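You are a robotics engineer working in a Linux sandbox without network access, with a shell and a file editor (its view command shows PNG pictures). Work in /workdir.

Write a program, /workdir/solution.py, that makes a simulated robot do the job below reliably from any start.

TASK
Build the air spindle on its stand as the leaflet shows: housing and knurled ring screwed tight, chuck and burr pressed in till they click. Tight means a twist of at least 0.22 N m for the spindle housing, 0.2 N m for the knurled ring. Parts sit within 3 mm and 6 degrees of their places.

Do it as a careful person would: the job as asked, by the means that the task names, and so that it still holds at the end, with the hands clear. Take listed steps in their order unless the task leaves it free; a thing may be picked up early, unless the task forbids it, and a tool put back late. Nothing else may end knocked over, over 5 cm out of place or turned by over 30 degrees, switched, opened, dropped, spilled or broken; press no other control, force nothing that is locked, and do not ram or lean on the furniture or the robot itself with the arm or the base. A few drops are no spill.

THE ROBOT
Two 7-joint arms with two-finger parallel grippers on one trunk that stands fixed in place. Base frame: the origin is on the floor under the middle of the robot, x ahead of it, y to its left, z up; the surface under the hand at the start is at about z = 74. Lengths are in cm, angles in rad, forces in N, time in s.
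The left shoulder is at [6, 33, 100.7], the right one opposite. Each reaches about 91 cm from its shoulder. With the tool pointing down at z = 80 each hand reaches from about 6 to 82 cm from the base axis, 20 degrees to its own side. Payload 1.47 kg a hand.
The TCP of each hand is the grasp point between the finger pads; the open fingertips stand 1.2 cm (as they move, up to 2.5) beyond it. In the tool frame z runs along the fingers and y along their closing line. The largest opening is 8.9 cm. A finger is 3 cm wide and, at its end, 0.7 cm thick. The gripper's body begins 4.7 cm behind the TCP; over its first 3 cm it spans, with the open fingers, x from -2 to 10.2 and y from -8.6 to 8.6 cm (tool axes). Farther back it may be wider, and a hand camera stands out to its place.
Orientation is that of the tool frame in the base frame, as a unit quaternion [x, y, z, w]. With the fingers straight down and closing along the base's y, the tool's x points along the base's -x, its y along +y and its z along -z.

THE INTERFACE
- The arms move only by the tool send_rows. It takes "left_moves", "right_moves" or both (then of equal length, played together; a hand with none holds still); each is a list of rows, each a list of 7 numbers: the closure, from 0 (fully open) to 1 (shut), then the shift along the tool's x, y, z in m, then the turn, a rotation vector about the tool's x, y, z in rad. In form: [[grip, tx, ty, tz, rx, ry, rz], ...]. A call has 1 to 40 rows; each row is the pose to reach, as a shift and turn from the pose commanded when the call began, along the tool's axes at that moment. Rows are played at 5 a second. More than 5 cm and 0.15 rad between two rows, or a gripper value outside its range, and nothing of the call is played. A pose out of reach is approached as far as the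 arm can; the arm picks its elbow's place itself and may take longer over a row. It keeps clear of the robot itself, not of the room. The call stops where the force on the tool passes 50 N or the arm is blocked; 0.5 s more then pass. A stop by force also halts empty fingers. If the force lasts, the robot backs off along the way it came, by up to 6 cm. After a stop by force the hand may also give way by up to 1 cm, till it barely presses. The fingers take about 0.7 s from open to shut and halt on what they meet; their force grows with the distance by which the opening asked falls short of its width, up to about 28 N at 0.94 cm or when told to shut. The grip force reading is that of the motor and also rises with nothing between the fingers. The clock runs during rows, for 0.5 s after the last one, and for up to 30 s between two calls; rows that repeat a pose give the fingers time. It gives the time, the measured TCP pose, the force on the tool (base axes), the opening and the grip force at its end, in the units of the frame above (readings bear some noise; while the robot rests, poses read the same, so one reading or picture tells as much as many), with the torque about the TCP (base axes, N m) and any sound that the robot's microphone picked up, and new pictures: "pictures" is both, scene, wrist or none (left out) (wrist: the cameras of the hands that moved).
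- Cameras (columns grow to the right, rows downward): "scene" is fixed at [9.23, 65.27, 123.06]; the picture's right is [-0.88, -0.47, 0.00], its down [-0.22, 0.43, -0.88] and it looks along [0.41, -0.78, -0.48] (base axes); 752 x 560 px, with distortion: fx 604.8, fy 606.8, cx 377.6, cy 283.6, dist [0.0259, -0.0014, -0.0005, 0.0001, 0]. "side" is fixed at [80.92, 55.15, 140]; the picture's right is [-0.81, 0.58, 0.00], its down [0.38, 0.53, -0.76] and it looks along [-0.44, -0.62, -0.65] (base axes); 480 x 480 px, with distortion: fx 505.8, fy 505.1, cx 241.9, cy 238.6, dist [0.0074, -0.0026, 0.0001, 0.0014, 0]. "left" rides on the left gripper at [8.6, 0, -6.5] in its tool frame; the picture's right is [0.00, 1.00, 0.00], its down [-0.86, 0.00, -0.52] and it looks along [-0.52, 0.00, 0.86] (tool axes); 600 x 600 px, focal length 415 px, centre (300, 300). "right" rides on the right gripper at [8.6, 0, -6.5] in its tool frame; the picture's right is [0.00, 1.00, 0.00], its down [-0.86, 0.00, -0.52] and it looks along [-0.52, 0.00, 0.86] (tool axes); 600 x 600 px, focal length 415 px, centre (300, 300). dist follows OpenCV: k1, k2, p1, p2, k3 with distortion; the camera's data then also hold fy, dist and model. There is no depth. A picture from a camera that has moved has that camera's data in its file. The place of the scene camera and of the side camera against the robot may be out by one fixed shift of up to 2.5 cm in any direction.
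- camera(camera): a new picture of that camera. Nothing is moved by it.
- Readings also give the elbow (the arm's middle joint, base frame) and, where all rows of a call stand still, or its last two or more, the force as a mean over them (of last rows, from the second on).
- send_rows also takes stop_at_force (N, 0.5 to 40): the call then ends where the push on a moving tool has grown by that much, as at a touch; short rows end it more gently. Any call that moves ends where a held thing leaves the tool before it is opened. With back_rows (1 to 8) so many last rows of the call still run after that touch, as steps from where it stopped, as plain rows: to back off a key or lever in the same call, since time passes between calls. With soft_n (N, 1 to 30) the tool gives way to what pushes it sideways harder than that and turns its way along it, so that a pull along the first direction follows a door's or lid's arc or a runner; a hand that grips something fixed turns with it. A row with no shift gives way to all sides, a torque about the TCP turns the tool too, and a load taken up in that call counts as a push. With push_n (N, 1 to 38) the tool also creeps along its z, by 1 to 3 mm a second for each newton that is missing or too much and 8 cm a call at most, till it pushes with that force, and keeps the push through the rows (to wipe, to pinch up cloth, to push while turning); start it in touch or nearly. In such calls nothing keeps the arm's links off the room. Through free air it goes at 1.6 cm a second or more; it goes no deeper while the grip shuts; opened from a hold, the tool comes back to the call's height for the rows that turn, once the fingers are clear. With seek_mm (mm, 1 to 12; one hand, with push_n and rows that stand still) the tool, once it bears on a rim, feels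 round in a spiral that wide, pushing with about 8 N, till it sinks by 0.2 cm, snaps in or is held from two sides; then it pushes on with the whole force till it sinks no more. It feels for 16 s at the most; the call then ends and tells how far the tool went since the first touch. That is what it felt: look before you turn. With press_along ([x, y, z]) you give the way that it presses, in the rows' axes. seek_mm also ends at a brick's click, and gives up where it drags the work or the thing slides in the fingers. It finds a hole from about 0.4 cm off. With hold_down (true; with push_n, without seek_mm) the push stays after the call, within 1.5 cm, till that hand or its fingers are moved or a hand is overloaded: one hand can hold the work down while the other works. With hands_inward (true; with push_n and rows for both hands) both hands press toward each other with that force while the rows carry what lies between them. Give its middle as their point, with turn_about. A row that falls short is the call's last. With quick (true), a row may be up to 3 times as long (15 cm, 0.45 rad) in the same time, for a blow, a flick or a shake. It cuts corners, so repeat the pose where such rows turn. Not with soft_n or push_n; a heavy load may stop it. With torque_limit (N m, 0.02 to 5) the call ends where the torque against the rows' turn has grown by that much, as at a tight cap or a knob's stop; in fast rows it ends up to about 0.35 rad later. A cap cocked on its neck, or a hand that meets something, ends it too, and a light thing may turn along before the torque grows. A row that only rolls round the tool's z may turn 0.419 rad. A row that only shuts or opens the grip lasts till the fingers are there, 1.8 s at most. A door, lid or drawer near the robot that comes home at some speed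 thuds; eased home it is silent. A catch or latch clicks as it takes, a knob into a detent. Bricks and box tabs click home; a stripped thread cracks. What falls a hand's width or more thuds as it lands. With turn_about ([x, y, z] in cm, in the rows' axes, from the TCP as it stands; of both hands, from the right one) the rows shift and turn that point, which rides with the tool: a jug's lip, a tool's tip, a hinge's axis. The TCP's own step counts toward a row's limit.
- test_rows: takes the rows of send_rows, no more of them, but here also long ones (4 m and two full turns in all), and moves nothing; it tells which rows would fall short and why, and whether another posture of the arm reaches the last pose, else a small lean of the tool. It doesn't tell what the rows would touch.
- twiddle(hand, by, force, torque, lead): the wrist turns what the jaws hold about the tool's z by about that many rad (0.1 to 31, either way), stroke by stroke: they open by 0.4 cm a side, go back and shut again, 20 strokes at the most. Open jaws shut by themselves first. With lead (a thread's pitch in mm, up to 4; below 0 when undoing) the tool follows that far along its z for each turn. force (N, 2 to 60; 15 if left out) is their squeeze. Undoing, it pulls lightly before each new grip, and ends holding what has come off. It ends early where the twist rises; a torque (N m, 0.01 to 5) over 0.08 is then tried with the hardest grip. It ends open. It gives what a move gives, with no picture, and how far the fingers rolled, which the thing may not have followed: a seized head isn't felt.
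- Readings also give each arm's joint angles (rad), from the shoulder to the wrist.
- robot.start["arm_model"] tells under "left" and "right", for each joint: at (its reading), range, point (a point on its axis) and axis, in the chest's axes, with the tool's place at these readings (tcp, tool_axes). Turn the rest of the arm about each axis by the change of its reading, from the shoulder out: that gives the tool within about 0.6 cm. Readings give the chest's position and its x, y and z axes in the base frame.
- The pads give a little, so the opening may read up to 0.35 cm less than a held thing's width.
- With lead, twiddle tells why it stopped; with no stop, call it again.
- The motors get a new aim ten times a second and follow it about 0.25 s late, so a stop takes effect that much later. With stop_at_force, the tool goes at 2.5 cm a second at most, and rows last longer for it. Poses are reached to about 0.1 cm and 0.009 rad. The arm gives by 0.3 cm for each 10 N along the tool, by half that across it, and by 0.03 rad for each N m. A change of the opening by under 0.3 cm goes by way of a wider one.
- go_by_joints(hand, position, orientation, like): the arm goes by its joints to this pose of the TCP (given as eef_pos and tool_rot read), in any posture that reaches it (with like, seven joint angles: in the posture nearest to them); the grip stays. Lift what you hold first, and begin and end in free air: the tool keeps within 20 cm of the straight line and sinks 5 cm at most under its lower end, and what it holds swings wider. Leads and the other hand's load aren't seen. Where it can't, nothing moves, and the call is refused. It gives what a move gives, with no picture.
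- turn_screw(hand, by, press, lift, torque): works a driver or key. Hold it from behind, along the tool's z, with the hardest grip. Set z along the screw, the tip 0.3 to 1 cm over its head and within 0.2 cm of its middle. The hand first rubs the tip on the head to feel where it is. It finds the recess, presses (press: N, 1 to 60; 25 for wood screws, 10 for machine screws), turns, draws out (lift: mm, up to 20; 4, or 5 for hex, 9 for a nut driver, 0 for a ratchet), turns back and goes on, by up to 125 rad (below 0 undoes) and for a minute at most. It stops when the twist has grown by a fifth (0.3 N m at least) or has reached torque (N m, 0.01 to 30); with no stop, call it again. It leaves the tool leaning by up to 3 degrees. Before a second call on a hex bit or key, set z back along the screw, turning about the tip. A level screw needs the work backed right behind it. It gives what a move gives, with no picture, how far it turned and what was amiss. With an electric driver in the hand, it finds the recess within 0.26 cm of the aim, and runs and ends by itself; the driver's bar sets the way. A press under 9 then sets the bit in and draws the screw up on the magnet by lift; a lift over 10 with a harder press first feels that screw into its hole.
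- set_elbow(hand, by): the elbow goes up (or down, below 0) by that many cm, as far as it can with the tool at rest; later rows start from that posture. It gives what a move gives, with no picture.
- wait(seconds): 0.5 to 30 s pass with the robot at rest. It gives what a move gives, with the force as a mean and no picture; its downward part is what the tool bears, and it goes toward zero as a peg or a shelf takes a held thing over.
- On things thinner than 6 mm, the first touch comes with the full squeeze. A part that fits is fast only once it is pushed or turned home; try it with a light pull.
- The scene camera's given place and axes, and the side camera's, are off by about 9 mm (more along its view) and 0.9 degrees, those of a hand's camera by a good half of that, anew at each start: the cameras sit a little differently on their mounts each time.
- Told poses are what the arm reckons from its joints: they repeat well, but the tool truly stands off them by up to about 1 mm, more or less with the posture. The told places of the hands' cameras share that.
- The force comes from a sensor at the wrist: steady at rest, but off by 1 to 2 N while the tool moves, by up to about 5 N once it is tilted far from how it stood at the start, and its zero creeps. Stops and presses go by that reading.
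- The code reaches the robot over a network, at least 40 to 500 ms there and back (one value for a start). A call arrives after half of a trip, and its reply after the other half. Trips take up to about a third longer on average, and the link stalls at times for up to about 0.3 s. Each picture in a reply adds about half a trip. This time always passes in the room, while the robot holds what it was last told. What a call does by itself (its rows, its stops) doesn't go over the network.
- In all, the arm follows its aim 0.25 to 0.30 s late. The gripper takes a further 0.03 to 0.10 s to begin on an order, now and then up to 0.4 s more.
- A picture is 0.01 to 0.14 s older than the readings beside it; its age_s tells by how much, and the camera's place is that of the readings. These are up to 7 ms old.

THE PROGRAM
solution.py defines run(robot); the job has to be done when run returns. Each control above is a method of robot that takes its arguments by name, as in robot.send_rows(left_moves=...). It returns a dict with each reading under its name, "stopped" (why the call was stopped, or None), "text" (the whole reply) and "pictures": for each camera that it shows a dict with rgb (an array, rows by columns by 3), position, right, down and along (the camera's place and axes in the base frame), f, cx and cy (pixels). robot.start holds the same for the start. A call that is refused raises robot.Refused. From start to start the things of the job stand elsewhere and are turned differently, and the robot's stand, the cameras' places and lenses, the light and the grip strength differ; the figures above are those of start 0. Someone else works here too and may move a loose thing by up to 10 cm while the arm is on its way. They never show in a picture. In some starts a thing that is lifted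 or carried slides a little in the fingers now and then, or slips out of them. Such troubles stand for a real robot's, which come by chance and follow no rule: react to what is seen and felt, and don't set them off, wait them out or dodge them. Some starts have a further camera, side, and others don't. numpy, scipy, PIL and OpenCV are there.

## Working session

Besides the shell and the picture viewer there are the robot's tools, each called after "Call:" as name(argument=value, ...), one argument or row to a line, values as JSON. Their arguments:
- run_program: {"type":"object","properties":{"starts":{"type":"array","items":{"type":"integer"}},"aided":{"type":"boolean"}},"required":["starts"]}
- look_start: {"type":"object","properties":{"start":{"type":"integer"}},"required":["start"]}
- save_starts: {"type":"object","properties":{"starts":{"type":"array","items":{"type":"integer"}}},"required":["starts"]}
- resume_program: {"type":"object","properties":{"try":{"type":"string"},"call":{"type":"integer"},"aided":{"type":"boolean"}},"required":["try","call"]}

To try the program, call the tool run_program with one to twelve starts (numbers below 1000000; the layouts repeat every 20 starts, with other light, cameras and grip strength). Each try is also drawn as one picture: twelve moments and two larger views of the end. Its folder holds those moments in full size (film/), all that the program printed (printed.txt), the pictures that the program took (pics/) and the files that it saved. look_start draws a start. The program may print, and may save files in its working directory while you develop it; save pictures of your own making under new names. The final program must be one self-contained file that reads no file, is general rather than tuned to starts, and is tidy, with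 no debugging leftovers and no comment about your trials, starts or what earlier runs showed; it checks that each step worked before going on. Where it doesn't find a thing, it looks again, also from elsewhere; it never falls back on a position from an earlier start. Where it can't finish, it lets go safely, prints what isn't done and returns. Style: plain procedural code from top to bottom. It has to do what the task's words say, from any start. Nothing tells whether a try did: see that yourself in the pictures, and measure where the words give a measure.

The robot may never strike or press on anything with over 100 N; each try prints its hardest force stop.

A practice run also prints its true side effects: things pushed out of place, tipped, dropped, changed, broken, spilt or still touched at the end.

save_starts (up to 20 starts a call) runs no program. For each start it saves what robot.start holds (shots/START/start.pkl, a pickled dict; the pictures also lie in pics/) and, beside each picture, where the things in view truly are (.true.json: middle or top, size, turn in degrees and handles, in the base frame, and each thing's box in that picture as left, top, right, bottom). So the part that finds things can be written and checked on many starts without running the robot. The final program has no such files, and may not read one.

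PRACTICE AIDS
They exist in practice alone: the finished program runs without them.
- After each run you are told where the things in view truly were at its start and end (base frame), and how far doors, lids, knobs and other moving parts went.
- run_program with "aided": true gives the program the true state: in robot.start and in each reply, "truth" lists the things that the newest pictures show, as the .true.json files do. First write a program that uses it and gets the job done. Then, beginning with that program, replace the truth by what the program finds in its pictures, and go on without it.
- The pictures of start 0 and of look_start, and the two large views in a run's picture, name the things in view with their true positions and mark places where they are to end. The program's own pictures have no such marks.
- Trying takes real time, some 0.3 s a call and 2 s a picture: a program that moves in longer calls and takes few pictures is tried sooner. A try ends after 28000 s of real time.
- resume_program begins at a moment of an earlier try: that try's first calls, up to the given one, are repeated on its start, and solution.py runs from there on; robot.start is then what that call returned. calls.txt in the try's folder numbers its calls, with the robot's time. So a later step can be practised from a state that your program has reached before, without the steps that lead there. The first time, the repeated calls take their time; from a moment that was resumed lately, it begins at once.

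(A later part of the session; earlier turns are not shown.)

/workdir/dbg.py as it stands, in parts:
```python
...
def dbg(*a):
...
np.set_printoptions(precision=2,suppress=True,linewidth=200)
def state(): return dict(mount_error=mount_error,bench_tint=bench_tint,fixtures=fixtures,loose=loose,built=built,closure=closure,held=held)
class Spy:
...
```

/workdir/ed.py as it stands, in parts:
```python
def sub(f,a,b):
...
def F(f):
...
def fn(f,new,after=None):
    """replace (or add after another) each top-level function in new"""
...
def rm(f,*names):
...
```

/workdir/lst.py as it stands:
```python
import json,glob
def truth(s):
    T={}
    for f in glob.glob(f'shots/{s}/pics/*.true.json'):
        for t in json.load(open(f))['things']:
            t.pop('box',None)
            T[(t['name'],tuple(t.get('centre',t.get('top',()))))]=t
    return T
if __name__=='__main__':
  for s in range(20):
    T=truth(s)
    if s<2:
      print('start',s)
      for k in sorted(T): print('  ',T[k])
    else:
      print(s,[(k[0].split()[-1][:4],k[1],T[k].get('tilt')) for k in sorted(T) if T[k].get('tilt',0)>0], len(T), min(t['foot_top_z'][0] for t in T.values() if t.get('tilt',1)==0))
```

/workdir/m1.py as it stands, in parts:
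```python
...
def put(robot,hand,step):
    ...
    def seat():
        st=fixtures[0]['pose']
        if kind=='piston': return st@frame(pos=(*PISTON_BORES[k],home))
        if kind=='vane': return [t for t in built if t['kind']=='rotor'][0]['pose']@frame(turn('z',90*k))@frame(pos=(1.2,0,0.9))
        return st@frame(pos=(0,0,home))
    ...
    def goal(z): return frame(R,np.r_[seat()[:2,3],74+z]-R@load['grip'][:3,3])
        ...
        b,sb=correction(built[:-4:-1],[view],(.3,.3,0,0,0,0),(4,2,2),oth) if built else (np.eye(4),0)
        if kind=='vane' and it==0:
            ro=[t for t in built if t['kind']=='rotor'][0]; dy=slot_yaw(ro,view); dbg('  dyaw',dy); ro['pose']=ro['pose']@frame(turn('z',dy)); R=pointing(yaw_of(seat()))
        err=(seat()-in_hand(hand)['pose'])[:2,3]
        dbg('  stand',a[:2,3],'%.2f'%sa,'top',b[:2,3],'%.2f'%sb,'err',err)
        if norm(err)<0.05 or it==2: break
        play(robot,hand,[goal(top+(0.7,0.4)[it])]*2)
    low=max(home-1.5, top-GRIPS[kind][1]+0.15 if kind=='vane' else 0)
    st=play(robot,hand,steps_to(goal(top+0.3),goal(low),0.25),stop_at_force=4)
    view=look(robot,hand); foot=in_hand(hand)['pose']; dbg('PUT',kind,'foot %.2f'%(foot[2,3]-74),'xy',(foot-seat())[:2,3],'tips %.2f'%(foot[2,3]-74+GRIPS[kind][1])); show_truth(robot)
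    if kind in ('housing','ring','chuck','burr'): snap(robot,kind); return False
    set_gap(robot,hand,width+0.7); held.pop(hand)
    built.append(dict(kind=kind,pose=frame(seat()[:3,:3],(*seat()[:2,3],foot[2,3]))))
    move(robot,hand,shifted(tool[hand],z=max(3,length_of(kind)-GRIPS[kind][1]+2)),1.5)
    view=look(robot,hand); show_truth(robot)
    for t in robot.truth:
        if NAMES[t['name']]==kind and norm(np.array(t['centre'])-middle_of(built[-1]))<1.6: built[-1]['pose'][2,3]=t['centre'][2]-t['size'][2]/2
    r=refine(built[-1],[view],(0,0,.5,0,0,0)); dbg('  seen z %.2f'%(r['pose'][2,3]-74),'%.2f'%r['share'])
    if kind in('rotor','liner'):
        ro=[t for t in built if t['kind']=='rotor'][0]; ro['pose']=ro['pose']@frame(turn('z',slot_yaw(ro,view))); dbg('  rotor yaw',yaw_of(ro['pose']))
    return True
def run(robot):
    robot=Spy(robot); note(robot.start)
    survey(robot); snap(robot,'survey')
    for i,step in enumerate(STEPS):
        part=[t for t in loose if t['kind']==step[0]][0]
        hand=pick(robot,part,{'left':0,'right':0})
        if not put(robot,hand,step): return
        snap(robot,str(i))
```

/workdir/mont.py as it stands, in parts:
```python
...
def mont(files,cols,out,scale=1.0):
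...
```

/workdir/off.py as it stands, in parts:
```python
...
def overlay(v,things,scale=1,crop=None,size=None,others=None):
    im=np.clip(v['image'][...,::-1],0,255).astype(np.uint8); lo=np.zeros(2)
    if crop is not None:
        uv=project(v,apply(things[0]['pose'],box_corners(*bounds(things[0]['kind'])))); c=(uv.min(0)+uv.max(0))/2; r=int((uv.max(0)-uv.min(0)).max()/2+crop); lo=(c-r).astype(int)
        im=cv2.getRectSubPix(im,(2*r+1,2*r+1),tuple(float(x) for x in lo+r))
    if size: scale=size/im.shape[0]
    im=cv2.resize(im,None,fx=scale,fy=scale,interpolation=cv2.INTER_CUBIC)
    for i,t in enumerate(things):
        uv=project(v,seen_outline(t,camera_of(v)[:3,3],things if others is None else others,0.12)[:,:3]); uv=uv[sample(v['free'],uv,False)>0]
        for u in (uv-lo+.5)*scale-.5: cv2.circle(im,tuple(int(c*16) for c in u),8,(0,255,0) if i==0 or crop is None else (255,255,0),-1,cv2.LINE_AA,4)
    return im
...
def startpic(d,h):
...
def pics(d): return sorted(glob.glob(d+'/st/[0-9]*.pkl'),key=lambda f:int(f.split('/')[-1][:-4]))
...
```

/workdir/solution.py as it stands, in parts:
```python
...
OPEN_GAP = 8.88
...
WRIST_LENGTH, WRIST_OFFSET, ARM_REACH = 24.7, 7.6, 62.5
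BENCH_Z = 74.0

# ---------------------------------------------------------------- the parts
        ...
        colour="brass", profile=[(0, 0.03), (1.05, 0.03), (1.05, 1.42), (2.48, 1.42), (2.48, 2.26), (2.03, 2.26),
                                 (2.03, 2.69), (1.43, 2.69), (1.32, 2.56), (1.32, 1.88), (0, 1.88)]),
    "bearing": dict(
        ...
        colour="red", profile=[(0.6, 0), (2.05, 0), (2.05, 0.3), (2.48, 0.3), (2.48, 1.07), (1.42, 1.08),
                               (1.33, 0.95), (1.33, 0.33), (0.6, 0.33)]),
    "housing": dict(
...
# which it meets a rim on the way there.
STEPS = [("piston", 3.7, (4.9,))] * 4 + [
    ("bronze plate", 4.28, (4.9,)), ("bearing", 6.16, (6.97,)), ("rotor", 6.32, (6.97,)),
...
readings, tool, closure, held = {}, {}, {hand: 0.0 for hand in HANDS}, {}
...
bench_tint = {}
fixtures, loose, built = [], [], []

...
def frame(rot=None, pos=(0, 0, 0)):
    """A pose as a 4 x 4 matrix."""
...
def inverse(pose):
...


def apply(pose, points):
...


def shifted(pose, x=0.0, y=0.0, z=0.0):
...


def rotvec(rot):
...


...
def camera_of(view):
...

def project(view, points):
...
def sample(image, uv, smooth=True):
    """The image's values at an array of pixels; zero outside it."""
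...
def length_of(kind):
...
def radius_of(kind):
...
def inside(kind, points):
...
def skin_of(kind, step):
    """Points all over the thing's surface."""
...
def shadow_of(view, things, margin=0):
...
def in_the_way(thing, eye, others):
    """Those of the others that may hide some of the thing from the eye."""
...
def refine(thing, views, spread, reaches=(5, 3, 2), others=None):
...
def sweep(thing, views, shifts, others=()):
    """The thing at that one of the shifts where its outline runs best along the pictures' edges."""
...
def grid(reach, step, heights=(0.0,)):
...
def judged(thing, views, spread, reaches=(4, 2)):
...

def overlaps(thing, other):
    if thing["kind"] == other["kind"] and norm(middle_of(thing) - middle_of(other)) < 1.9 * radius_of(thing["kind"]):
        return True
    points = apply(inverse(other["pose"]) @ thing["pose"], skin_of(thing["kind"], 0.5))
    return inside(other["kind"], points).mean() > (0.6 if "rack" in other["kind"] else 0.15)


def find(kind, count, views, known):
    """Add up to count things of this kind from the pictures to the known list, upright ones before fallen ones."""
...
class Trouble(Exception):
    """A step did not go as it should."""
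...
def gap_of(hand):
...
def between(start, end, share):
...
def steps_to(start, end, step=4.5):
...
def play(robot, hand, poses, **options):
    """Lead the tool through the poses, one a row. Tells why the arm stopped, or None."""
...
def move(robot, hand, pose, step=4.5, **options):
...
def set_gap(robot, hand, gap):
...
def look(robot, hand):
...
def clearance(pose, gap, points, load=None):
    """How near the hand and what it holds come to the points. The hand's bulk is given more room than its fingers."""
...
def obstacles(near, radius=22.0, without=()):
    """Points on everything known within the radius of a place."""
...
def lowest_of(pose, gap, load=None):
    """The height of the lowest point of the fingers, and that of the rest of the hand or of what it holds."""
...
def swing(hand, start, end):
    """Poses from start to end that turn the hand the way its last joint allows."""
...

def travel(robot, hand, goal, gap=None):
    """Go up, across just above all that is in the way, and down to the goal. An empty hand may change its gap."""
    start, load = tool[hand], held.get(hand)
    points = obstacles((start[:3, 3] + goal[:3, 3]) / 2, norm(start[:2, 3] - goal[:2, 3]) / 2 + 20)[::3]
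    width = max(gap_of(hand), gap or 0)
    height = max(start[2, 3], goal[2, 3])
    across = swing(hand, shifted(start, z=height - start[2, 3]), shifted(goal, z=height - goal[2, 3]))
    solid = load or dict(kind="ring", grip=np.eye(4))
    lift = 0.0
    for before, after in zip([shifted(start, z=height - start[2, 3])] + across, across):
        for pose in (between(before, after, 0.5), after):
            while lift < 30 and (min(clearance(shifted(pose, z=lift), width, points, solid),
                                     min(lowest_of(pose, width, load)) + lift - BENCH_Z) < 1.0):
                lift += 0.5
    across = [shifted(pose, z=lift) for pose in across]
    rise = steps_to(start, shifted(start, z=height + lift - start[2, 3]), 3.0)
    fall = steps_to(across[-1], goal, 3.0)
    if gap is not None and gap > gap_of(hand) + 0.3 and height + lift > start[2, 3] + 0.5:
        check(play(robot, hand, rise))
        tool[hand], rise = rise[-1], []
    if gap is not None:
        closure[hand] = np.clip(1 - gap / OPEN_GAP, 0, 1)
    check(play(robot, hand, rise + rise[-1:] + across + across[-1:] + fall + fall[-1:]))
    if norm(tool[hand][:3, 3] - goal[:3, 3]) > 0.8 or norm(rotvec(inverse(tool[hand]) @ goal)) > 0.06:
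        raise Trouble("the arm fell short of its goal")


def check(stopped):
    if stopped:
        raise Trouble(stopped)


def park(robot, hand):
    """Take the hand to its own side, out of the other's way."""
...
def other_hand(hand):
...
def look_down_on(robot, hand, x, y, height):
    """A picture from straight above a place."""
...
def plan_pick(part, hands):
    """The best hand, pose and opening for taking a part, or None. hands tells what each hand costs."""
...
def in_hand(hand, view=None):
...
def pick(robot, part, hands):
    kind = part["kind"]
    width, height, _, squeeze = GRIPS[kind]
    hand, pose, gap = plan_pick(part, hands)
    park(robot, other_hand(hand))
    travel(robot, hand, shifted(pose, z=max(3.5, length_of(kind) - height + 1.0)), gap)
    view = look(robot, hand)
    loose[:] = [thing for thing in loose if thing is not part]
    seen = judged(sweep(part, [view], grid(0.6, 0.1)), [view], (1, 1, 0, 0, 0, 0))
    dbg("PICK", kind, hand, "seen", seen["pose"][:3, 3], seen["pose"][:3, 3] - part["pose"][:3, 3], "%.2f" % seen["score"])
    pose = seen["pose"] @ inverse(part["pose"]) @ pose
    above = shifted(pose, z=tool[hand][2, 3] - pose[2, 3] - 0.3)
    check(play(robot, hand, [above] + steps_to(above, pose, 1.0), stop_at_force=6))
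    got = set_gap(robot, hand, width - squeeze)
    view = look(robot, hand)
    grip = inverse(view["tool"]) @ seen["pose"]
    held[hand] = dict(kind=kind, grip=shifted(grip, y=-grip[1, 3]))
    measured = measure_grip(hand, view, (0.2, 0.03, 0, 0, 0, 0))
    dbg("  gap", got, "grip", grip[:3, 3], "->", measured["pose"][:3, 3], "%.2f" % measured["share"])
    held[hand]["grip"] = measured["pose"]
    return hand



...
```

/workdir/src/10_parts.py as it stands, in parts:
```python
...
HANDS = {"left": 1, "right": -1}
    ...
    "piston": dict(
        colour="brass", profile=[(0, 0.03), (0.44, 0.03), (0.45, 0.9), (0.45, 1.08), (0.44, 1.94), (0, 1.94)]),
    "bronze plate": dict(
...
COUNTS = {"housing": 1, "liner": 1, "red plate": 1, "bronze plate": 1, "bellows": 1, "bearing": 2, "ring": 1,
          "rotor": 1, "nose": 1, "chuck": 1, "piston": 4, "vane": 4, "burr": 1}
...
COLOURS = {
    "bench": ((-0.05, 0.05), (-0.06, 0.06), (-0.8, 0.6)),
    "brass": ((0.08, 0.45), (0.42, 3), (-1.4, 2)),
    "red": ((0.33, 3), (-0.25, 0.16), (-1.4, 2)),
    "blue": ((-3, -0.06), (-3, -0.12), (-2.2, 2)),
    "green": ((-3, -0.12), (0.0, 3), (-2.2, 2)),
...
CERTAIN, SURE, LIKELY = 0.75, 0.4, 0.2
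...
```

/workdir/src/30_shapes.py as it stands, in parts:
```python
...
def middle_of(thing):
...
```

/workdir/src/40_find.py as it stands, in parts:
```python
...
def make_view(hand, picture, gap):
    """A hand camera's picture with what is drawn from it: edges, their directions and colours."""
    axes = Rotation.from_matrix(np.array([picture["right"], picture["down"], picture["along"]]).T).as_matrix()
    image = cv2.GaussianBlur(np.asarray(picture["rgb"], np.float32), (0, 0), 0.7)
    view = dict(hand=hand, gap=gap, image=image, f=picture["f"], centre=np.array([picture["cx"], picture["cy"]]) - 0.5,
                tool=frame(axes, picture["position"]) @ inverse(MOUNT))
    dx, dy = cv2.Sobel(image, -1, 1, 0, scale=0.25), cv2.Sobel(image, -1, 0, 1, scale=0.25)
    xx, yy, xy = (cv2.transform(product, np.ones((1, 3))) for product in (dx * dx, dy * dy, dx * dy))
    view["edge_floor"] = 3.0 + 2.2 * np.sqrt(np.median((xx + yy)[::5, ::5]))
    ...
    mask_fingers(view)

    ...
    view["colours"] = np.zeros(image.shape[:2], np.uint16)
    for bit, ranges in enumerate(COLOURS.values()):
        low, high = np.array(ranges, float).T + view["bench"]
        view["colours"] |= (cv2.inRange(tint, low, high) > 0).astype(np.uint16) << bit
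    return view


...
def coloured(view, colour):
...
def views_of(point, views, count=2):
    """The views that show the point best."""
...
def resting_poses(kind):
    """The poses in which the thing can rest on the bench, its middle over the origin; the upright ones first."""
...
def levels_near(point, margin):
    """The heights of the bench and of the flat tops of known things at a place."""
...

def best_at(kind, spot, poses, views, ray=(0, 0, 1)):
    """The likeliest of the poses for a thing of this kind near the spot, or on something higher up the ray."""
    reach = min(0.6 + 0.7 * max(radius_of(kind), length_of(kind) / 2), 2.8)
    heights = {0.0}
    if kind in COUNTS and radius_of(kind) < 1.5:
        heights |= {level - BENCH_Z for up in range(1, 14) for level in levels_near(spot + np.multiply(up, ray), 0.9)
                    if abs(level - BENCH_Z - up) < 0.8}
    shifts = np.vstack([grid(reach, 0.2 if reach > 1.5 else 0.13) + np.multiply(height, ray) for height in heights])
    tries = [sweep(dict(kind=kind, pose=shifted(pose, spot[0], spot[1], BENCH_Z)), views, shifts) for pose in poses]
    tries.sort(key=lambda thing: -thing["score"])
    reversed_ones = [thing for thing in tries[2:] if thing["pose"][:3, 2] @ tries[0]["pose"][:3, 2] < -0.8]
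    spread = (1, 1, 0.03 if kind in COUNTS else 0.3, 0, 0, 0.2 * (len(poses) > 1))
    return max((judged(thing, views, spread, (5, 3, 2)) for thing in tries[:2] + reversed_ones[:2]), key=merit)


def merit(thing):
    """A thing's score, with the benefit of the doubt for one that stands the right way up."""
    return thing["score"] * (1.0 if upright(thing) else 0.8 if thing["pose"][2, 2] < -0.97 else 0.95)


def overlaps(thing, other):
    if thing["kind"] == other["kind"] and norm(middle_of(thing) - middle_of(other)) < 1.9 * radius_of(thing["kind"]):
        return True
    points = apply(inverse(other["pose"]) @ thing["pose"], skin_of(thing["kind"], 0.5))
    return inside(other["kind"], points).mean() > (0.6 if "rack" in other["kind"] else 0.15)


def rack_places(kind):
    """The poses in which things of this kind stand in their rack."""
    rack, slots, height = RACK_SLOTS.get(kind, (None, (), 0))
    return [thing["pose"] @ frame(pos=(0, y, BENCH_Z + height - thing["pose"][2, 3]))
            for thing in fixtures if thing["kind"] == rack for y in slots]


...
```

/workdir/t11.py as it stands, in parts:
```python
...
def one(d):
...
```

```bash
cd /workdir; cat > t16.py <<'EOF'
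from t11 import *
ims=[]
for s in (1,3,19,18,8):
    d=f'runs/006_start{s}'; one(d); V=[make_view(h,p,g) for h,g,p,_,_ in map(pic,pics(d)[:6])]+[make_view(h,startpic(d,h),8.88) for h in HANDS]
    for t in sorted([t for t in loose if t['kind']=='piston' and t['score']<.6],key=merit)[:2]:
        for v in views_of(middle_of(t),V):
            w=dict(v); w['image']=v['image'].copy(); w['image'][coloured(v,'brass')>0,2]=200
            ims.append(np.vstack([overlay(v,[t],crop=8,size=92,others=[]),overlay(w,[t],crop=8,size=92,others=[])]))
mont(ims,8,'v/a.png',1.7)
EOF
export OMP_NUM_THREADS=1 OPENBLAS_NUM_THREADS=1; sed -i 's/cv2.circle(im,tuple(int(c\*16) for c in u),8,/cv2.circle(im,tuple(int(c*16) for c in u),8 if im.shape[0]>150 else 1,/; s/for u in (uv-lo+.5)\*scale-.5:/for u in ((uv-lo+.5)*scale-.5)[::1 if im.shape[0]>150 else 4]:/' off.py; rm v/a.png; python3 t16.py
```

```text
(no output)
```

View /workdir/v/a.png

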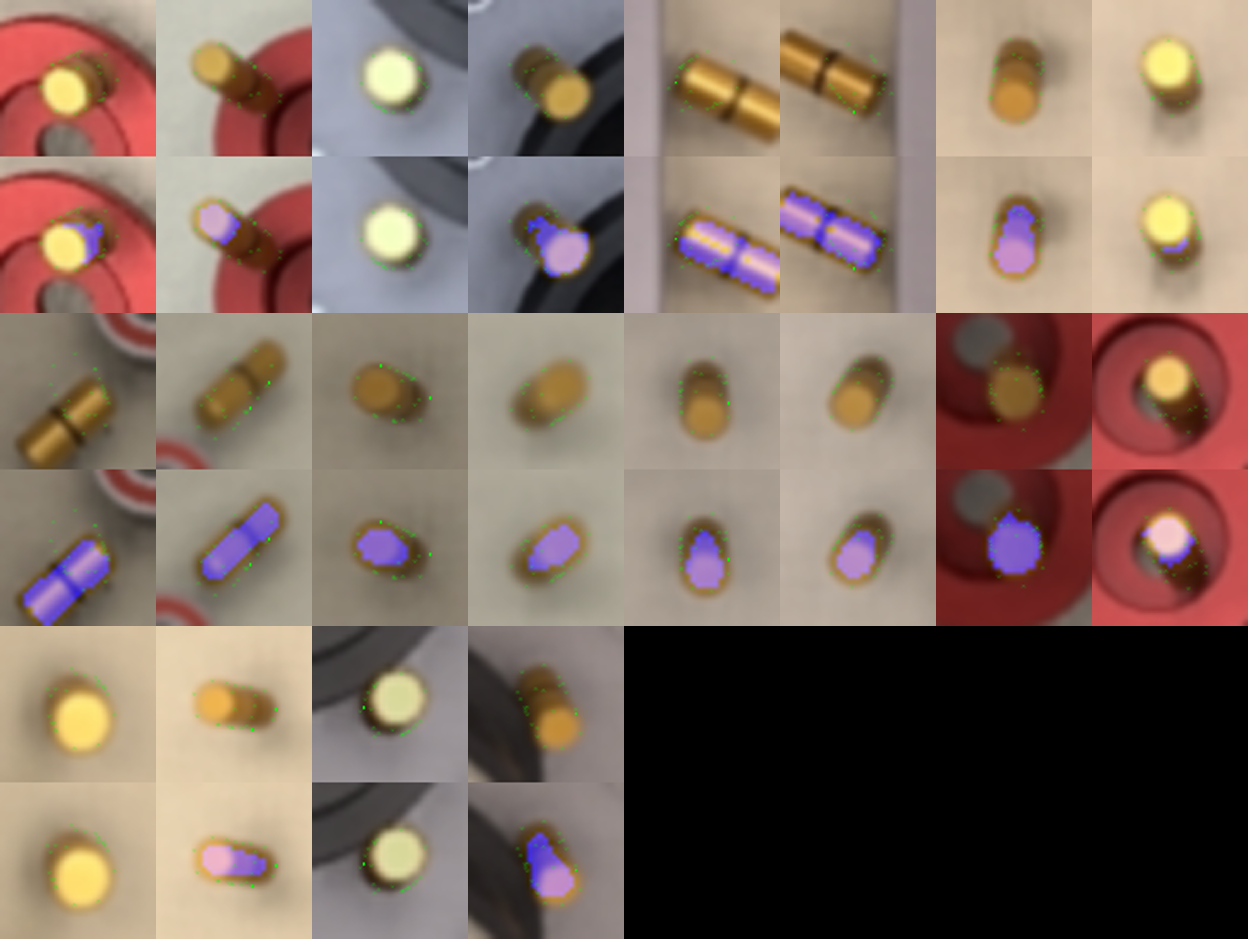

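```bash
cd /workdir; python3 - <<'EOF'
from ed import *
sub('10','''colour="brass", profile=[(0, 0.03), (0.44, 0.03), (0.45, 0.9), (0.45, 1.08), (0.44, 1.94), (0, 1.94)]),''','''colour="brass", filled=0.45,
        profile=[(0, 0.03), (0.445, 0.03), (0.445, 0.9), (0.445, 1.1), (0.445, 1.97), (0, 1.97)]),''')
sub('40','''    for bit, ranges in enumerate(COLOURS.values()):
        low, high = np.array(ranges, float).T + view["bench"]
        view["colours"] |= (cv2.inRange(tint, low, high) > 0).astype(np.uint16) << bit
''','''    for colour, ranges in [*COLOURS.items(), ("brass", GLARING_BRASS)]:
        low, high = np.array(ranges, float).T + view["bench"]
        view["colours"] |= (cv2.inRange(tint, low, high) > 0).astype(np.uint16) << list(COLOURS).index(colour)
''')
sub('10','''}

CERTAIN''','''}
GLARING_BRASS = ((-0.16, 0.2), (0.14, 3), (0.06, 2))

CERTAIN''')
sub('10','''"brass": ((0.08, 0.45), (0.42, 3), (-1.4, 2)),''','''"brass": ((0.06, 0.45), (0.38, 3), (-1.6, 2)),''')
EOF
echo 'export OMP_NUM_THREADS=1 OPENBLAS_NUM_THREADS=1' > env.sh; sed -i '1i import os; os.environ["OMP_NUM_THREADS"]=os.environ["OPENBLAS_NUM_THREADS"]="1"' off.py; python3 t11.py runs/006_start*; python3 - <<'EOF'
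from off import *
for k in COUNTS: print(k,sorted({round(float(np.degrees(np.arccos(np.clip(p[2,2],-1,1))))) for p in resting_poses(k)}),end='; ')
EOF
```

```text
_start1 20s 7 20 
start10 18s 7 20 
start15 15s 7 20 
start18 26s 7 20 rotor:0.35/0.66; piston:0.68/0.68 [ 52.1 -21.3  76.1] E=0.49; 
start19 19s 7 20 housing:0.44/0.54; piston:0.89/0.89 TILT-0.0; 
_start2 27s 7 20 rotor:0.72/0.72 TILT-0.0; 
_start3 20s 7 20 piston:0.91/0.91 TILT-0.0; 
_start4 21s 7 20 housing:0.37/0.53; red plate:0.73/0.73 [ 42.  -23.3  74.6] E=0.29; vane:0.48/0.54 [ 33.3 -20.4  76.7] E=0.29; vane:0.44/0.48 [ 33.3 -24.   76.7] E=0.26; 
_start5 17s 7 20 
_start7 21s 7 20 housing:0.34/0.48; 
_start8 20s 7 20 housing:0.41/0.55; 
_start9 17s 7 20 bellows:0.42/0.42; piston:0.73/0.78 [32.7 22.5 75. ] E=0.99; 
housing [0, 90, 180]; liner [0, 90]; red plate [0, 180]; bronze plate [0, 44, 180]; bellows [0, 117, 180]; bearing [0]; ring [0, 180]; rotor [0, 90]; nose [0, 97]; chuck [0, 90, 180]; piston [0, 90]; vane [0, 90]; burr [0, 85]; 
```

```bash
cd /workdir; cat > t16.py <<'EOF'
from t11 import *
from lst import truth
for s in range(20):
    for k,t in truth(s).items():
        if t['foot_top_z'][0]>74.05 and 'vane' not in k[0] or 0<t['tilt']<80: print(s,k,t['tilt'],t['foot_top_z'],[(a[0],a[1]) for a in truth(s) if a!=k and norm(np.subtract(a[1],k[1])[:2])<3])
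ims=[]
for s,p in ((9,(32.7,22.5)),(18,(52.1,-21.3))):
    d=f'runs/006_start{s}'; one(d); V=[make_view(h,p,g) for h,g,p,_,_ in map(pic,pics(d)[:6])]+[make_view(h,startpic(d,h),8.88) for h in HANDS]
    t=min([t for t in loose if t['kind']=='piston'],key=lambda t:norm(t['pose'][:2,3]-p)); print(len(views_of(middle_of(t),V)))
    for v in views_of(middle_of(t),V,4):
        ims.append(overlay(v,[t],crop=14,size=200,others=[]))
mont(ims,6,'v/a.png')
EOF
rm v/a.png; python3 t16.py
```

```text
1 ('float piston', (48.1, 5.4, 76.2)) 0 [75.2, 77.2] []
1 ('float piston', (33.6, 14.8, 76.1)) 0 [75.1, 77.1] [('red end plate', (35.1, 13.9, 74.5))]
2 ('float piston', (58.7, 0.4, 76.2)) 0 [75.2, 77.2] []
8 ('float piston', (53.3, -2.6, 76.2)) 0 [75.2, 77.2] []
9 ('float piston', (33.1, 22.8, 75.8)) 0 [74.8, 76.8] [('ball bearing', (32.6, 23.2, 74.4))]
10 ('float piston', (47.7, 9.2, 76.2)) 0 [75.2, 77.2] []
18 ('float piston', (52.2, -21.2, 75.6)) 0 [74.6, 76.6] [('red end plate', (51.7, -20.8, 74.5))]
2
2
```

View /workdir/v/a.png

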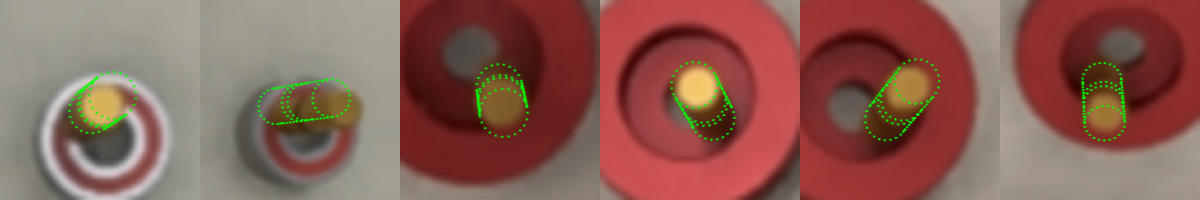

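```bash
cd /workdir; python3 - <<'EOF'
from ed import *
sub('10','(1.33, 0.95), (1.33, 0.33), (0.6, 0.33)]','(1.33, 0.98), (1.33, 0.6), (0.6, 0.6)]')
sub('10','(1.32, 2.56), (1.32, 1.88), (0, 1.88)]','(1.33, 2.58), (1.33, 2.2), (0, 2.2)]')
fn('40','''
def best_at(kind, spot, poses, views, ray=(0, 0, 1)):
    """The likeliest of the poses for a thing of this kind near the spot, or on something higher up the ray."""
    reach = min(0.6 + 0.7 * max(radius_of(kind), length_of(kind) / 2), 2.8)
    levels = {BENCH_Z}
    if kind in COUNTS and radius_of(kind) < 1.5:
        levels |= {level for up in range(1, 14) for level in levels_near(spot + np.multiply(up, ray), 0.9)
                   if abs(level - BENCH_Z - up) < 0.8}
    tries = []
    for level in levels:
        shifts = grid(reach, 0.2 if reach > 1.5 else 0.15) + np.multiply(level - BENCH_Z, ray)
        tries += [dict(sweep(dict(kind=kind, pose=shifted(pose, *spot[:2], BENCH_Z)), views, shifts), level=level)
                  for pose in poses]
    tries.sort(key=lambda thing: -thing["score"])
    tries = [thing for thing in tries[:12] if thing["level"] in levels_near(middle_of(thing), 0.3)] or tries
    reversed_ones = [thing for thing in tries[3:] if thing["pose"][:3, 2] @ tries[0]["pose"][:3, 2] < -0.8]
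    spread = (1, 1, 0.03 if kind in COUNTS else 0.3, 0, 0, 0.2 * (len(poses) > 1))
    return max((judged(thing, views, spread, (5, 3, 2)) for thing in tries[:3] + reversed_ones[:2]),
               key=lambda thing: merit(thing) - clashes(thing))


def clashes(thing):
    """Whether the thing would share its room with a known one."""
    for other in fixtures + loose + built:
        apart = norm(middle_of(thing) - middle_of(other))
        if thing["kind"] == other["kind"] and apart < 1.8 * radius_of(thing["kind"]):
            return True
        if apart < 14:
            points = apply(inverse(other["pose"]) @ thing["pose"], skin_of(thing["kind"], 0.3))
            if inside(other["kind"], points).mean() > (0.6 if "rack" in other["kind"] else 0.1):
                return True
    return False
''')
rm('40','overlaps')
sub('40','''            if len(found) < count and thing["score"] > least \\
                    and not any(overlaps(thing, other) for other in fixtures + loose + built):''','''            if len(found) < count and thing["score"] > least and not clashes(thing):''')
fn('40','''
def forget(part):
    loose[:] = [thing for thing in loose if thing is not part]


def gone(thing, view):
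    """Whether the picture shows bare bench where the thing should be."""
    eye = camera_of(view)[:3, 3]
    if norm(eye - middle_of(thing)) > 45 or not sample(view["free"], project(view, middle_of(thing)[None]), False)[0]:
        return False
    others = in_the_way(thing, eye, fixtures + loose + built) + [in_hand(hand) for hand in held]
    body = shadow_of(view, [thing])
    shown = body & view["free"] & ~shadow_of(view, others, 2)
    if cv2.countNonZero(shown) < max(0.3 * cv2.countNonZero(body), 60):
        return False
    bare = cv2.countNonZero(shown & coloured(view, "bench")) / cv2.countNonZero(shown)
    return bare > 0.4 and refine(thing, [view], (0.2, 0.2, 0, 0, 0, 0), (4, 2))["share"] < 0.2


def review(view):
    """Follow up the loose parts that have left their places. Tells whether there were any."""
    moved = [thing for thing in loose if gone(thing, view)]
    for thing in moved:
        forget(thing)
        lost.append(thing)
    return bool(moved)
''',after='find')
sub('10','fixtures, loose, built = [], [], []','fixtures, loose, lost, built = [], [], [], []')
sub('/workdir/dbg.py','loose=loose,','loose=loose,lost=lost,')
fn('50','''
def travel(robot, hand, goal, gap=None):
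    """Go to the goal over all that is in the way: with a load no higher than needed. An empty hand may change its gap."""
    start, load = tool[hand], held.get(hand)
    points = obstacles((start[:3, 3] + goal[:3, 3]) / 2, norm(start[:2, 3] - goal[:2, 3]) / 2 + 20)[::2]
    width = max(gap_of(hand), gap or 0)
    solid = load or dict(kind="ring", grip=frame(pos=(0, 0, 1)))
    way = [start] + swing(hand, start, goal)
    heights = []
    for before, after in zip(way, way[1:]):
        poses = [between(before, after, share) for share in (0, 0.5, 1)]
        height = BENCH_Z + (2.5 if load else TALLEST) + max(pose[2, 3] - min(lowest_of(pose, width, load)) for pose in poses)
        while height < BENCH_Z + 35 and min(clearance(at_height(pose, height), width, points, solid) for pose in poses) < 1:
            height += 0.5
        heights.append(height)
    heights = np.minimum(np.maximum.accumulate(heights), np.maximum.accumulate(heights[::-1])[::-1])
    corners = np.maximum(np.r_[start[2, 3], heights], np.r_[heights, goal[2, 3]])
    slope = np.arange(len(corners))
    corners = (corners - 4.0 * np.abs(slope - slope[:, None])).max(1)
    way = [at_height(pose, height) for pose, height in zip(way, corners)]
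    rise = steps_to(start, way[0], 2.0) + way[:1] if corners[0] > start[2, 3] + 0.2 else []
    if gap is not None:
        if rise and abs(gap - gap_of(hand)) > 0.3:
            check(play(robot, hand, rise))
            tool[hand], rise = rise[-1], []
        closure[hand] = np.clip(1 - gap / OPEN_GAP, 0, 1)
    across = [pose for before, after in zip(way, way[1:]) for pose in steps_to(before, after, 4.8)]
    check(play(robot, hand, rise + across + way[-1:] + steps_to(way[-1], goal, 3.0)))
    if norm(tool[hand][:3, 3] - goal[:3, 3]) > 0.8 or norm(rotvec(inverse(tool[hand]) @ goal)) > 0.06:
        raise Trouble("the arm fell short of its goal")
''')
fn('20','''
def at_height(pose, z):
    return shifted(pose, z=z - pose[2, 3])
''',after='shifted')
sub('10','BENCH_Z = 74.0','BENCH_Z = 74.0\nTALLEST = 10.5')
fn('60','''
def search(robot, thing):
    """Look for a lost part: round the place where it was last seen, then farther off."""
    kind, views = thing["kind"], []
    for dx, dy, height in ((0, 0, 30), (6, 6, 36), (0, 22, 38), (0, -22, 38), (-14, 0, 38), (14, 0, 38)):
        x, y = np.clip(middle_of(thing)[:2] + (dx, dy), (32, -44), (min(68, fixtures[0]["pose"][0, 3] + 14), 44))
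        hand = "left" if y > 0 else "right"
        park(robot, other_hand(hand))
        views.append(look_down_on(robot, hand, x, y, height))
        if find(kind, 1, views, loose):
            return True
    return False
''')
sub('70','''    hand, pose, gap = plan_pick(part, hands)
    park(robot, other_hand(hand))
    travel(robot, hand, shifted(pose, z=max(3.5, length_of(kind) - height + 1.0)), gap)
    view = look(robot, hand)
''','''    hand, pose, gap = plan_pick(part, hands)
    park(robot, other_hand(hand))
    travel(robot, hand, shifted(pose, z=BENCH_Z + TALLEST - lowest_of(pose, gap)[0]), gap)
    if review(look(robot, hand)):
        return None
    check(move(robot, hand, shifted(pose, z=max(3.0, length_of(kind) - height + 0.8)), 2.0))
    view = look(robot, hand)
    if review(view):
        return None
''')
sub('/workdir/m1.py','''        part=[t for t in loose if t['kind']==step[0]][0]
        hand=pick(robot,part,{'left':0,'right':0})
''','''        hand=None
        while not hand:
            while lost: t=lost.pop(); dbg('LOST',t['kind'],middle_of(t)); search(robot,t); dbg('FOUND',middle_of(loose[-1]),loose[-1]['score'])
            part=[t for t in loose if t['kind']==step[0]][0]
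            hand=pick(robot,part,{'left':0,'right':0})
''')
sub('/workdir/m1.py',"stop_at_force=4","stop_at_force=7")
sub('/workdir/m1.py',"    set_gap(robot,hand,width+0.7); held.pop(hand)\n","    set_gap(robot,hand,width+0.7); held.pop(hand)\n    if kind=='vane': foot=seat()\n")
sub('/workdir/m1.py',"(1.2,0,0.9)","(1.17,0,0.88)")
sub('10','("piston", 3.7,','("piston", 4.0,')
EOF
python3 t11.py runs/006_start{9,18,1,3}; cat src/*.py dbg.py m1.py > solution.py; python3 -c "import solution"
```

```text
_start9 15s 7 20 bellows:0.42/0.42; 
start18 19s 7 20 rotor:0.35/0.66; 
_start1 21s 7 20 
_start3 13s 7 20 piston:0.91/0.91 TILT-0.0; 
```

Call:
run_program(
  starts=[4,7,12,25],
  aided=true,
)

```text
start 4: the program crashed; ended at 224 s after 161 calls; force stops 0; side effects: sp vane3 is still touched; picture: runs/008_start4/film.png
truly, at the start (base frame, cm): float piston middle [45.4, 26.2, 75.0], turned 112.0 degrees; fibre vane middle [33.5, -20.6, 76.7], turned 0.0 degrees; float piston middle [24.5, 21.3, 75.0], turned 113.0 degrees; fibre vane middle [33.5, -24.2, 76.7], turned 0.0 degrees; float piston middle [31.2, 1.1, 75.0], turned -171.0 degrees; fibre vane middle [33.5, -27.8, 76.7], turned 0.0 degrees; float piston middle [31.2, 24.3, 75.0], turned 15.0 degrees; fibre vane middle [33.5, -31.4, 76.7], turned 0.0 degrees; bronze end plate middle [47.0, 6.8, 75.4], turned -18.0 degrees; red end plate middle [42.1, -23.5, 74.5], turned 48.0 degrees; ball bearing middle [55.1, 1.5, 74.4], turned -172.0 degrees; ball bearing middle [39.2, 18.5, 74.4], turned -168.0 degrees; slotted rotor middle [56.3, -5.2, 77.7], turned -138.0 degrees; motor liner middle [56.7, 10.9, 76.3], turned -10.0 degrees; spindle nose middle [23.9, -21.2, 77.3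], turned -23.0 degrees; rubber bellows middle [51.5, -45.7, 75.2], turned 117.0 degrees
truly, at the end (base frame, cm): float piston middle [46.8, -7.3, 79.0], turned 80.0 degrees; fibre vane middle [33.5, -20.6, 76.7], turned 0.0 degrees; float piston middle [46.8, -4.8, 79.0], turned 128.0 degrees; fibre vane middle [33.5, -24.2, 76.7], turned 0.0 degrees; float piston middle [44.2, -7.3, 79.0], turned -169.0 degrees; fibre vane middle [33.5, -27.8, 76.7], turned 0.0 degrees; float piston middle [44.2, -4.7, 79.0], turned 3.0 degrees; fibre vane middle [46.1, -5.3, 89.4], turned -136.0 degrees; bronze end plate middle [45.5, -6.0, 79.7], turned -33.0 degrees; red end plate middle [42.1, -23.5, 74.5], turned 48.0 degrees; ball bearing middle [55.1, 1.5, 74.4], turned -172.0 degrees; ball bearing middle [45.5, -6.0, 80.7], turned -178.0 degrees; slotted rotor middle [45.5, -6.0, 84.0], turned -138.0 degrees; motor liner middle [45.5, -6.1, 83.1], turned -26.0 degrees; spindle nose middle [23.9, -21.2, 77.3], turned -23.0 degrees; rubber bellows middle [51.5, -45.7, 75.2], turned 117.0 degrees
Traceback (most recent call last):
  File "solution.py", line 1203, in run
    if not put(robot,hand,step): return
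           ~~~^^^^^^^^^^^^^^^^^
  File "solution.py", line 1165, in put
    travel(robot,hand,goal(top+1.0))
    ~~~~~~^^^^^^^^^^^^^^^^^^^^^^^^^^
  File "solution.py", line 950, in travel
    raise Trouble("the arm fell short of its goal")
<run_path>.Trouble: the arm fell short of its goal

start 7: the program ran to its end; ended at 413 s after 258 calls; force stops 0; side effects: sp housing is still touched; picture: runs/008_start7/film.png
truly, at the start (base frame, cm): float piston middle [56.4, 3.1, 75.0], turned -166.0 degrees; fibre vane middle [38.5, -20.6, 76.7], turned 0.0 degrees; float piston middle [57.8, 11.0, 75.0], turned -130.0 degrees; fibre vane middle [38.5, -24.2, 76.7], turned 0.0 degrees; float piston middle [60.7, 18.2, 75.0], turned -131.0 degrees; fibre vane middle [38.5, -27.8, 76.7], turned 0.0 degrees; float piston middle [31.5, -7.3, 75.0], turned -51.0 degrees; fibre vane middle [38.5, -31.4, 76.7], turned 0.0 degrees; bronze end plate middle [39.7, -3.4, 75.4], turned -5.0 degrees; red end plate middle [65.8, -24.5, 74.5], turned -90.0 degrees; ball bearing middle [37.8, -12.7, 74.4], turned -95.0 degrees; ball bearing middle [58.1, 29.6, 74.4], turned -47.0 degrees; slotted rotor middle [43.3, -26.4, 77.7], turned -99.0 degrees; motor liner middle [32.7, 29.1, 76.3], turned -154.0 degrees; spindle nose middle [51.8, 4.3, 77.3], turned 107.0 degrees; rubber bellows middle [32.2, -23.3, 75.2], turned -107.0 degrees
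truly, at the end (base frame, cm): float piston middle [51.8, -7.3, 79.0], turned -135.0 degrees; fibre vane middle [49.4, -6.1, 83.1], turned 8.0 degrees; float piston middle [49.2, -4.7, 79.0], turned -146.0 degrees; fibre vane middle [50.4, -4.8, 83.1], turned -83.0 degrees; float piston middle [49.3, -7.3, 79.0], turned -162.0 degrees; fibre vane middle [63.9, -6.1, 74.1], turned -43.0 degrees; float piston middle [51.8, -4.7, 79.0], turned -97.0 degrees; fibre vane middle [51.8, -5.8, 83.1], turned -173.0 degrees; bronze end plate middle [50.5, -5.9, 79.7], turned -20.0 degrees; red end plate middle [50.5, -6.0, 85.6], turned -60.0 degrees; ball bearing middle [50.6, -5.9, 80.7], turned -98.0 degrees; ball bearing middle [50.5, -6.0, 86.1], turned -90.0 degrees; slotted rotor middle [50.5, -5.9, 84.0], turned -83.0 degrees; motor liner middle [50.5, -6.0, 83.1], turned 176.0 degrees; spindle nose middle [51.8, 4.3, 77.3], turned 107.0 degrees; rubber bellows middle [32.2, -23.3, 75.2], turned -107.0 degrees

start 12: the program crashed; ended at 348 s after 187 calls; force stops 0; side effects: none; picture: runs/008_start12/film.png
truly, at the start (base frame, cm): float piston middle [39.7, 25.2, 75.0], turned -29.0 degrees; fibre vane middle [33.5, -20.6, 76.7], turned 0.0 degrees; float piston middle [25.1, 10.7, 75.0], turned 32.0 degrees; fibre vane middle [33.5, -24.2, 76.7], turned 0.0 degrees; float piston middle [53.9, 29.7, 75.0], turned 179.0 degrees; fibre vane middle [33.5, -27.8, 76.7], turned 0.0 degrees; float piston middle [26.4, 17.8, 75.0], turned -95.0 degrees; fibre vane middle [33.5, -31.4, 76.7], turned 0.0 degrees; bronze end plate middle [58.9, 4.1, 75.4], turned 101.0 degrees; red end plate middle [42.7, 7.2, 74.5], turned 164.0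 degrees; ball bearing middle [26.2, -4.3, 74.4], turned -159.0 degrees; ball bearing middle [47.1, -19.6, 74.4], turned -142.0 degrees; slotted rotor middle [49.8, 2.9, 77.7], turned -178.0 degrees; motor liner middle [34.0, -0.3, 76.3], turned 108.0 degrees; spindle nose middle [34.6, -39.9, 77.3], turned -143.0 degrees; rubber bellows middle [27.5, -14.5, 75.2], turned 153.0 degrees
truly, at the end (base frame, cm): float piston middle [44.2, -7.3, 79.0], turned -59.0 degrees; fibre vane middle [33.5, -20.6, 76.7], turned 0.0 degrees; float piston middle [46.8, -4.7, 79.0], turned 56.0 degrees; fibre vane middle [46.8, -6.3, 83.1], turned 166.0 degrees; float piston middle [46.8, -7.3, 79.0], turned 130.0 degrees; fibre vane middle [45.8, -4.7, 83.1], turned -103.0 degrees; float piston middle [44.2, -4.7, 79.0], turned -109.0 degrees; fibre vane middle [43.5, -28.7, 74.1], turned 61.0 degrees; bronze end plate middle [45.5, -6.0, 79.7], turned 86.0 degrees; red end plate middle [42.7, 7.2, 74.5], turned 164.0 degrees; ball bearing middle [26.2, -4.3, 74.4], turned -159.0 degrees; ball bearing middle [45.5, -6.0, 80.7], turned -125.0 degrees; slotted rotor middle [45.5, -6.0, 84.0], turned 166.0 degrees; motor liner middle [45.5, -6.0, 83.1], turned 93.0 degrees; spindle nose middle [34.6, -39.9, 77.3], turned -143.0 degrees; rubber bellows middle [27.5, -14.5, 75.2], turned 153.0 degrees
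Traceback (most recent call last):
  File "solution.py", line 1203, in run
    if not put(robot,hand,step): return
           ~~~^^^^^^^^^^^^^^^^^
  File "solution.py", line 1165, in put
    travel(robot,hand,goal(top+1.0))
    ~~~~~~^^^^^^^^^^^^^^^^^^^^^^^^^^
  File "solution.py", line 948, in travel
    check(play(robot, hand, rise + across + way[-1:] + steps_to(way[-1], goal, 3.0)))
    ~~~~~^^^^^^^^^^^^^^^^^^^^^^^^^^^^^^^^^^^^^^^^^^^^^^^^^^^^^^^^^^^^^^^^^^^^^^^^^^^^
  File "solution.py", line 955, in check
    raise Trouble(stopped)
<run_path>.Trouble: stopped in row 10 (right hand): the held thing left the tool; the commanded pose is now the measured one

start 25: the program ran to its end; ended at 532 s after 276 calls; force stops 0; side effects: sp housing is still touched; picture: runs/008_start25/film.png
truly, at the start (base frame, cm): float piston middle [42.0, 30.7, 75.0], turned -39.0 degrees; fibre vane middle [33.5, -20.6, 76.7], turned 0.0 degrees; float piston middle [24.5, -3.2, 75.0], turned -96.0 degrees; fibre vane middle [33.5, -24.2, 76.7], turned 0.0 degrees; float piston middle [54.2, -10.0, 75.0], turned 136.0 degrees; fibre vane middle [33.5, -27.8, 76.7], turned 0.0 degrees; float piston middle [35.8, 3.8, 75.0], turned -114.0 degrees; fibre vane middle [33.5, -31.4, 76.7], turned 0.0 degrees; bronze end plate middle [30.4, -8.9, 75.4], turned -174.0 degrees; red end plate middle [59.9, -18.4, 74.5], turned -73.0 degrees; ball bearing middle [51.3, 11.4, 74.4], turned -165.0 degrees; ball bearing middle [47.4, 22.0, 74.4], turned -91.0 degrees; slotted rotor middle [58.2, -3.2, 77.7], turned 136.0 degrees; motor liner middle [44.1, 8.9, 76.3], turned 28.0 degrees; spindle nose middle [60.4, -9.4, 77.3], turned 19.0 degrees; rubber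 bellows middle [48.2, -18.0, 75.2], turned 54.0 degrees
truly, at the end (base frame, cm): float piston middle [46.8, -7.2, 79.0], turned -57.0 degrees; fibre vane middle [46.5, -6.9, 83.1], turned 139.0 degrees; float piston middle [46.8, -4.7, 79.0], turned -142.0 degrees; fibre vane middle [46.5, -5.0, 83.1], turned -133.0 degrees; float piston middle [44.2, -4.7, 79.0], turned 105.0 degrees; fibre vane middle [44.6, -5.1, 83.1], turned -46.0 degrees; float piston middle [44.2, -7.2, 79.0], turned -130.0 degrees; fibre vane middle [40.6, -17.3, 74.5], turned -102.0 degrees; bronze end plate middle [45.5, -6.0, 79.7], turned 169.0 degrees; red end plate middle [45.5, -6.0, 85.6], turned -58.0 degrees; ball bearing middle [45.5, -6.0, 86.1], turned -178.0 degrees; ball bearing middle [45.5, -6.0, 80.7], turned -121.0 degrees; slotted rotor middle [45.5, -6.0, 84.0], turned 136.0 degrees; motor liner middle [45.5, -6.0, 83.1], turned 12.0 degrees; spindle nose middle [60.4, -9.4, 77.3], turned 19.0 degrees; rubber bellows middle [48.2, -18.0, 75.2], turned 54.0 degrees
```

```bash
cd /workdir; for s in 4 7 12 25; do echo == $s; grep -E 'PUT|seen z|LOST|FOUND|heard|left the|SNAP h' runs/008_start$s/dbg.txt | sed 's/  */ /g; s/tips.*//; s/^ *[0-9.]* //' | cut -c1-130 | tr '\n' ';' ; echo; done; tail -n 3 runs/008_start4/dbg.txt | cut -c1-300; grep -h inhand runs/008_start{7,12,25}/dbg.txt | sed 's/[][]/ /g' | awk '{m=0; for(i=8;i<=10;i++) if($i>0.16||$i<-0.16)m=1; if($12>3||$12<-3)m=1; if(m)print}' | sed 's/  */ /g'
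```

```text
== 4
PUT piston foot 3.95 xy [-0. 0.] ;seen z 3.89 0.84;PUT piston foot 4.10 xy [ 0.07 -0.03] ;seen z 4.04 0.51;PUT piston foot 4.77 xy [0.03 0.06] ;seen z 3.95 0.90;PUT piston foot 4.84 xy [0.02 0.01] ;seen z 3.97 0.81;PUT bronze plate foot 4.86 xy [0.06 0.03] ;seen z 4.47 0.41;PUT bearing foot 6.76 xy [0. 0.01] ;seen z 6.18 0.88;PUT rotor foot 6.37 xy [-0. 0.03] ;seen z 6.25 0.64;PUT liner foot 6.77 xy [ 0.02 -0.04] ;seen z 6.71 0.48;
== 7
PUT piston foot 3.96 xy [0.06 0.01] ;seen z 3.94 0.89;PUT piston foot 3.99 xy [0.05 0.01] ;seen z 3.89 0.85;PUT piston foot 3.96 xy [-0.03 0.01] ;seen z 3.89 0.60;PUT piston foot 3.99 xy [0.01 0.01] ;seen z 3.89 0.88;PUT bronze plate foot 4.41 xy [ 0.03 -0.05] ;seen z 4.47 0.46;PUT bearing foot 6.86 xy [ 0.06 -0.08] ;seen z 6.28 0.51;PUT rotor foot 6.37 xy [-0.02 0.07] ;seen z 6.24 0.47;PUT liner foot 6.79 xy [-0. 0.] ;seen z 6.77 0.64;PUT vane foot 8.88 xy [0.01 0.11] ;seen z 7.20 0.00;PUT vane foot 11.04 xy [0.01 0. ] ;seen z 7.20 0.00;PUT vane foot 11.05 xy [0.08 0.01] ;seen z 7.20 0.00;PUT vane foot 11.02 xy [0.06 0.01] ;#211 send_ro r 3 [50.54, -8.6, 93.24] F [0.5, 0.2, -0.8] Tz 0.01 gap 1.0 heard: thud, thud;seen z 7.20 0.00;PUT red plate foot 11.13 xy [0.05 0.04] ;seen z 10.98 0.58;PUT bearing foot 11.93 xy [0.04 0.03] ;seen z 11.64 0.74;PUT housing foot 4.69 xy [-0.03 0.06] ;SNAP housing call 258 cpu 43;
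== 12
PUT piston foot 4.77 xy [ 0.04 -0.01] ;seen z 3.93 0.86;PUT piston foot 4.80 xy [0.05 0. ] ;seen z 3.89 0.85;PUT piston foot 3.96 xy [ 0. -0.02] ;seen z 3.88 0.86;PUT piston foot 4.01 xy [ 0. -0.] ;seen z 3.93 0.95;PUT bronze plate foot 4.84 xy [ 0.04 -0.02] ;seen z 4.43 0.42;PUT bearing foot 6.78 xy [0.03 0.01] ;seen z 6.21 0.63;PUT rotor foot 6.35 xy [ 0.02 -0.02] ;seen z 6.21 0.56;PUT liner foot 6.78 xy [0.06 0.07] ;seen z 6.78 0.34;PUT vane foot 8.90 xy [-0. -0.02] ;seen z 7.20 0.00;PUT vane foot 8.90 xy [-0.01 -0.07] ;seen z 7.20 0.00;#187 send_ro r 15 [38.44, -17.03, 85.63] F [1.4, 1.3, 2.5] Tz 0.0 gap 0.0 stopped in row 10 (right hand): the held thing left the ;
== 25
PUT piston foot 3.94 xy [0.02 0.02] ;seen z 3.87 0.85;PUT piston foot 4.77 xy [ 0.06 -0.02] ;seen z 3.89 0.78;PUT piston foot 3.98 xy [ 0.04 -0. ] ;seen z 3.90 0.82;PUT piston foot 3.93 xy [ 0.02 -0. ] ;seen z 3.89 0.58;PUT bronze plate foot 4.78 xy [-0.06 0.04] ;seen z 4.37 0.58;PUT bearing foot 6.74 xy [ 0. -0.05] ;seen z 6.20 0.81;PUT rotor foot 6.36 xy [ 0.1 -0.03] ;seen z 6.21 0.63;PUT liner foot 6.75 xy [ 0.06 -0.08] ;seen z 6.64 0.40;PUT vane foot 8.90 xy [0.07 0.01] ;seen z 7.20 0.00;PUT vane foot 11.00 xy [-0.01 0.06] ;seen z 7.20 0.00;PUT vane foot 8.97 xy [-0. -0.02] ;seen z 7.20 0.00;PUT vane foot 11.00 xy [0.07 0.12] ;#227 send_ro r 3 [43.73, -7.62, 93.29] F [-0.2, 0.3, -0.7] Tz 0.0 gap 1.0 heard: thud;seen z 7.23 0.00;PUT red plate foot 11.11 xy [ 0.08 -0.04] ;seen z 11.00 0.38;PUT bearing foot 11.85 xy [ 0.01 -0.02] ;seen z 11.62 0.67;PUT housing foot 4.70 xy [0.1 0. ] ;SNAP housing call 276 cpu 41;
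 218.9    #160 pic
 218.9   gap 0.29 grip [1.22 0.02 5.07] -> [1.2  0.02 5.07] 0.76
 218.9    #161 send_ro r 22  [47.34, -3.95, 92.35] F [1.4, 2.4, 12.0] Tz -0.01 gap 0.32 
 179.8 inhand -0.01 0. -0. 0.66 free 0.21 -0. -0.19 0.07 0.16 0. 
 181.5 inhand -0. -0. -0. 0.63 free 0.22 -0. -0.2 0.01 0.25 0. 
 380.9 inhand -0. -0. -0. 0.65 free 0.17 0. -0.14 -0.12 0.2 0. 
```

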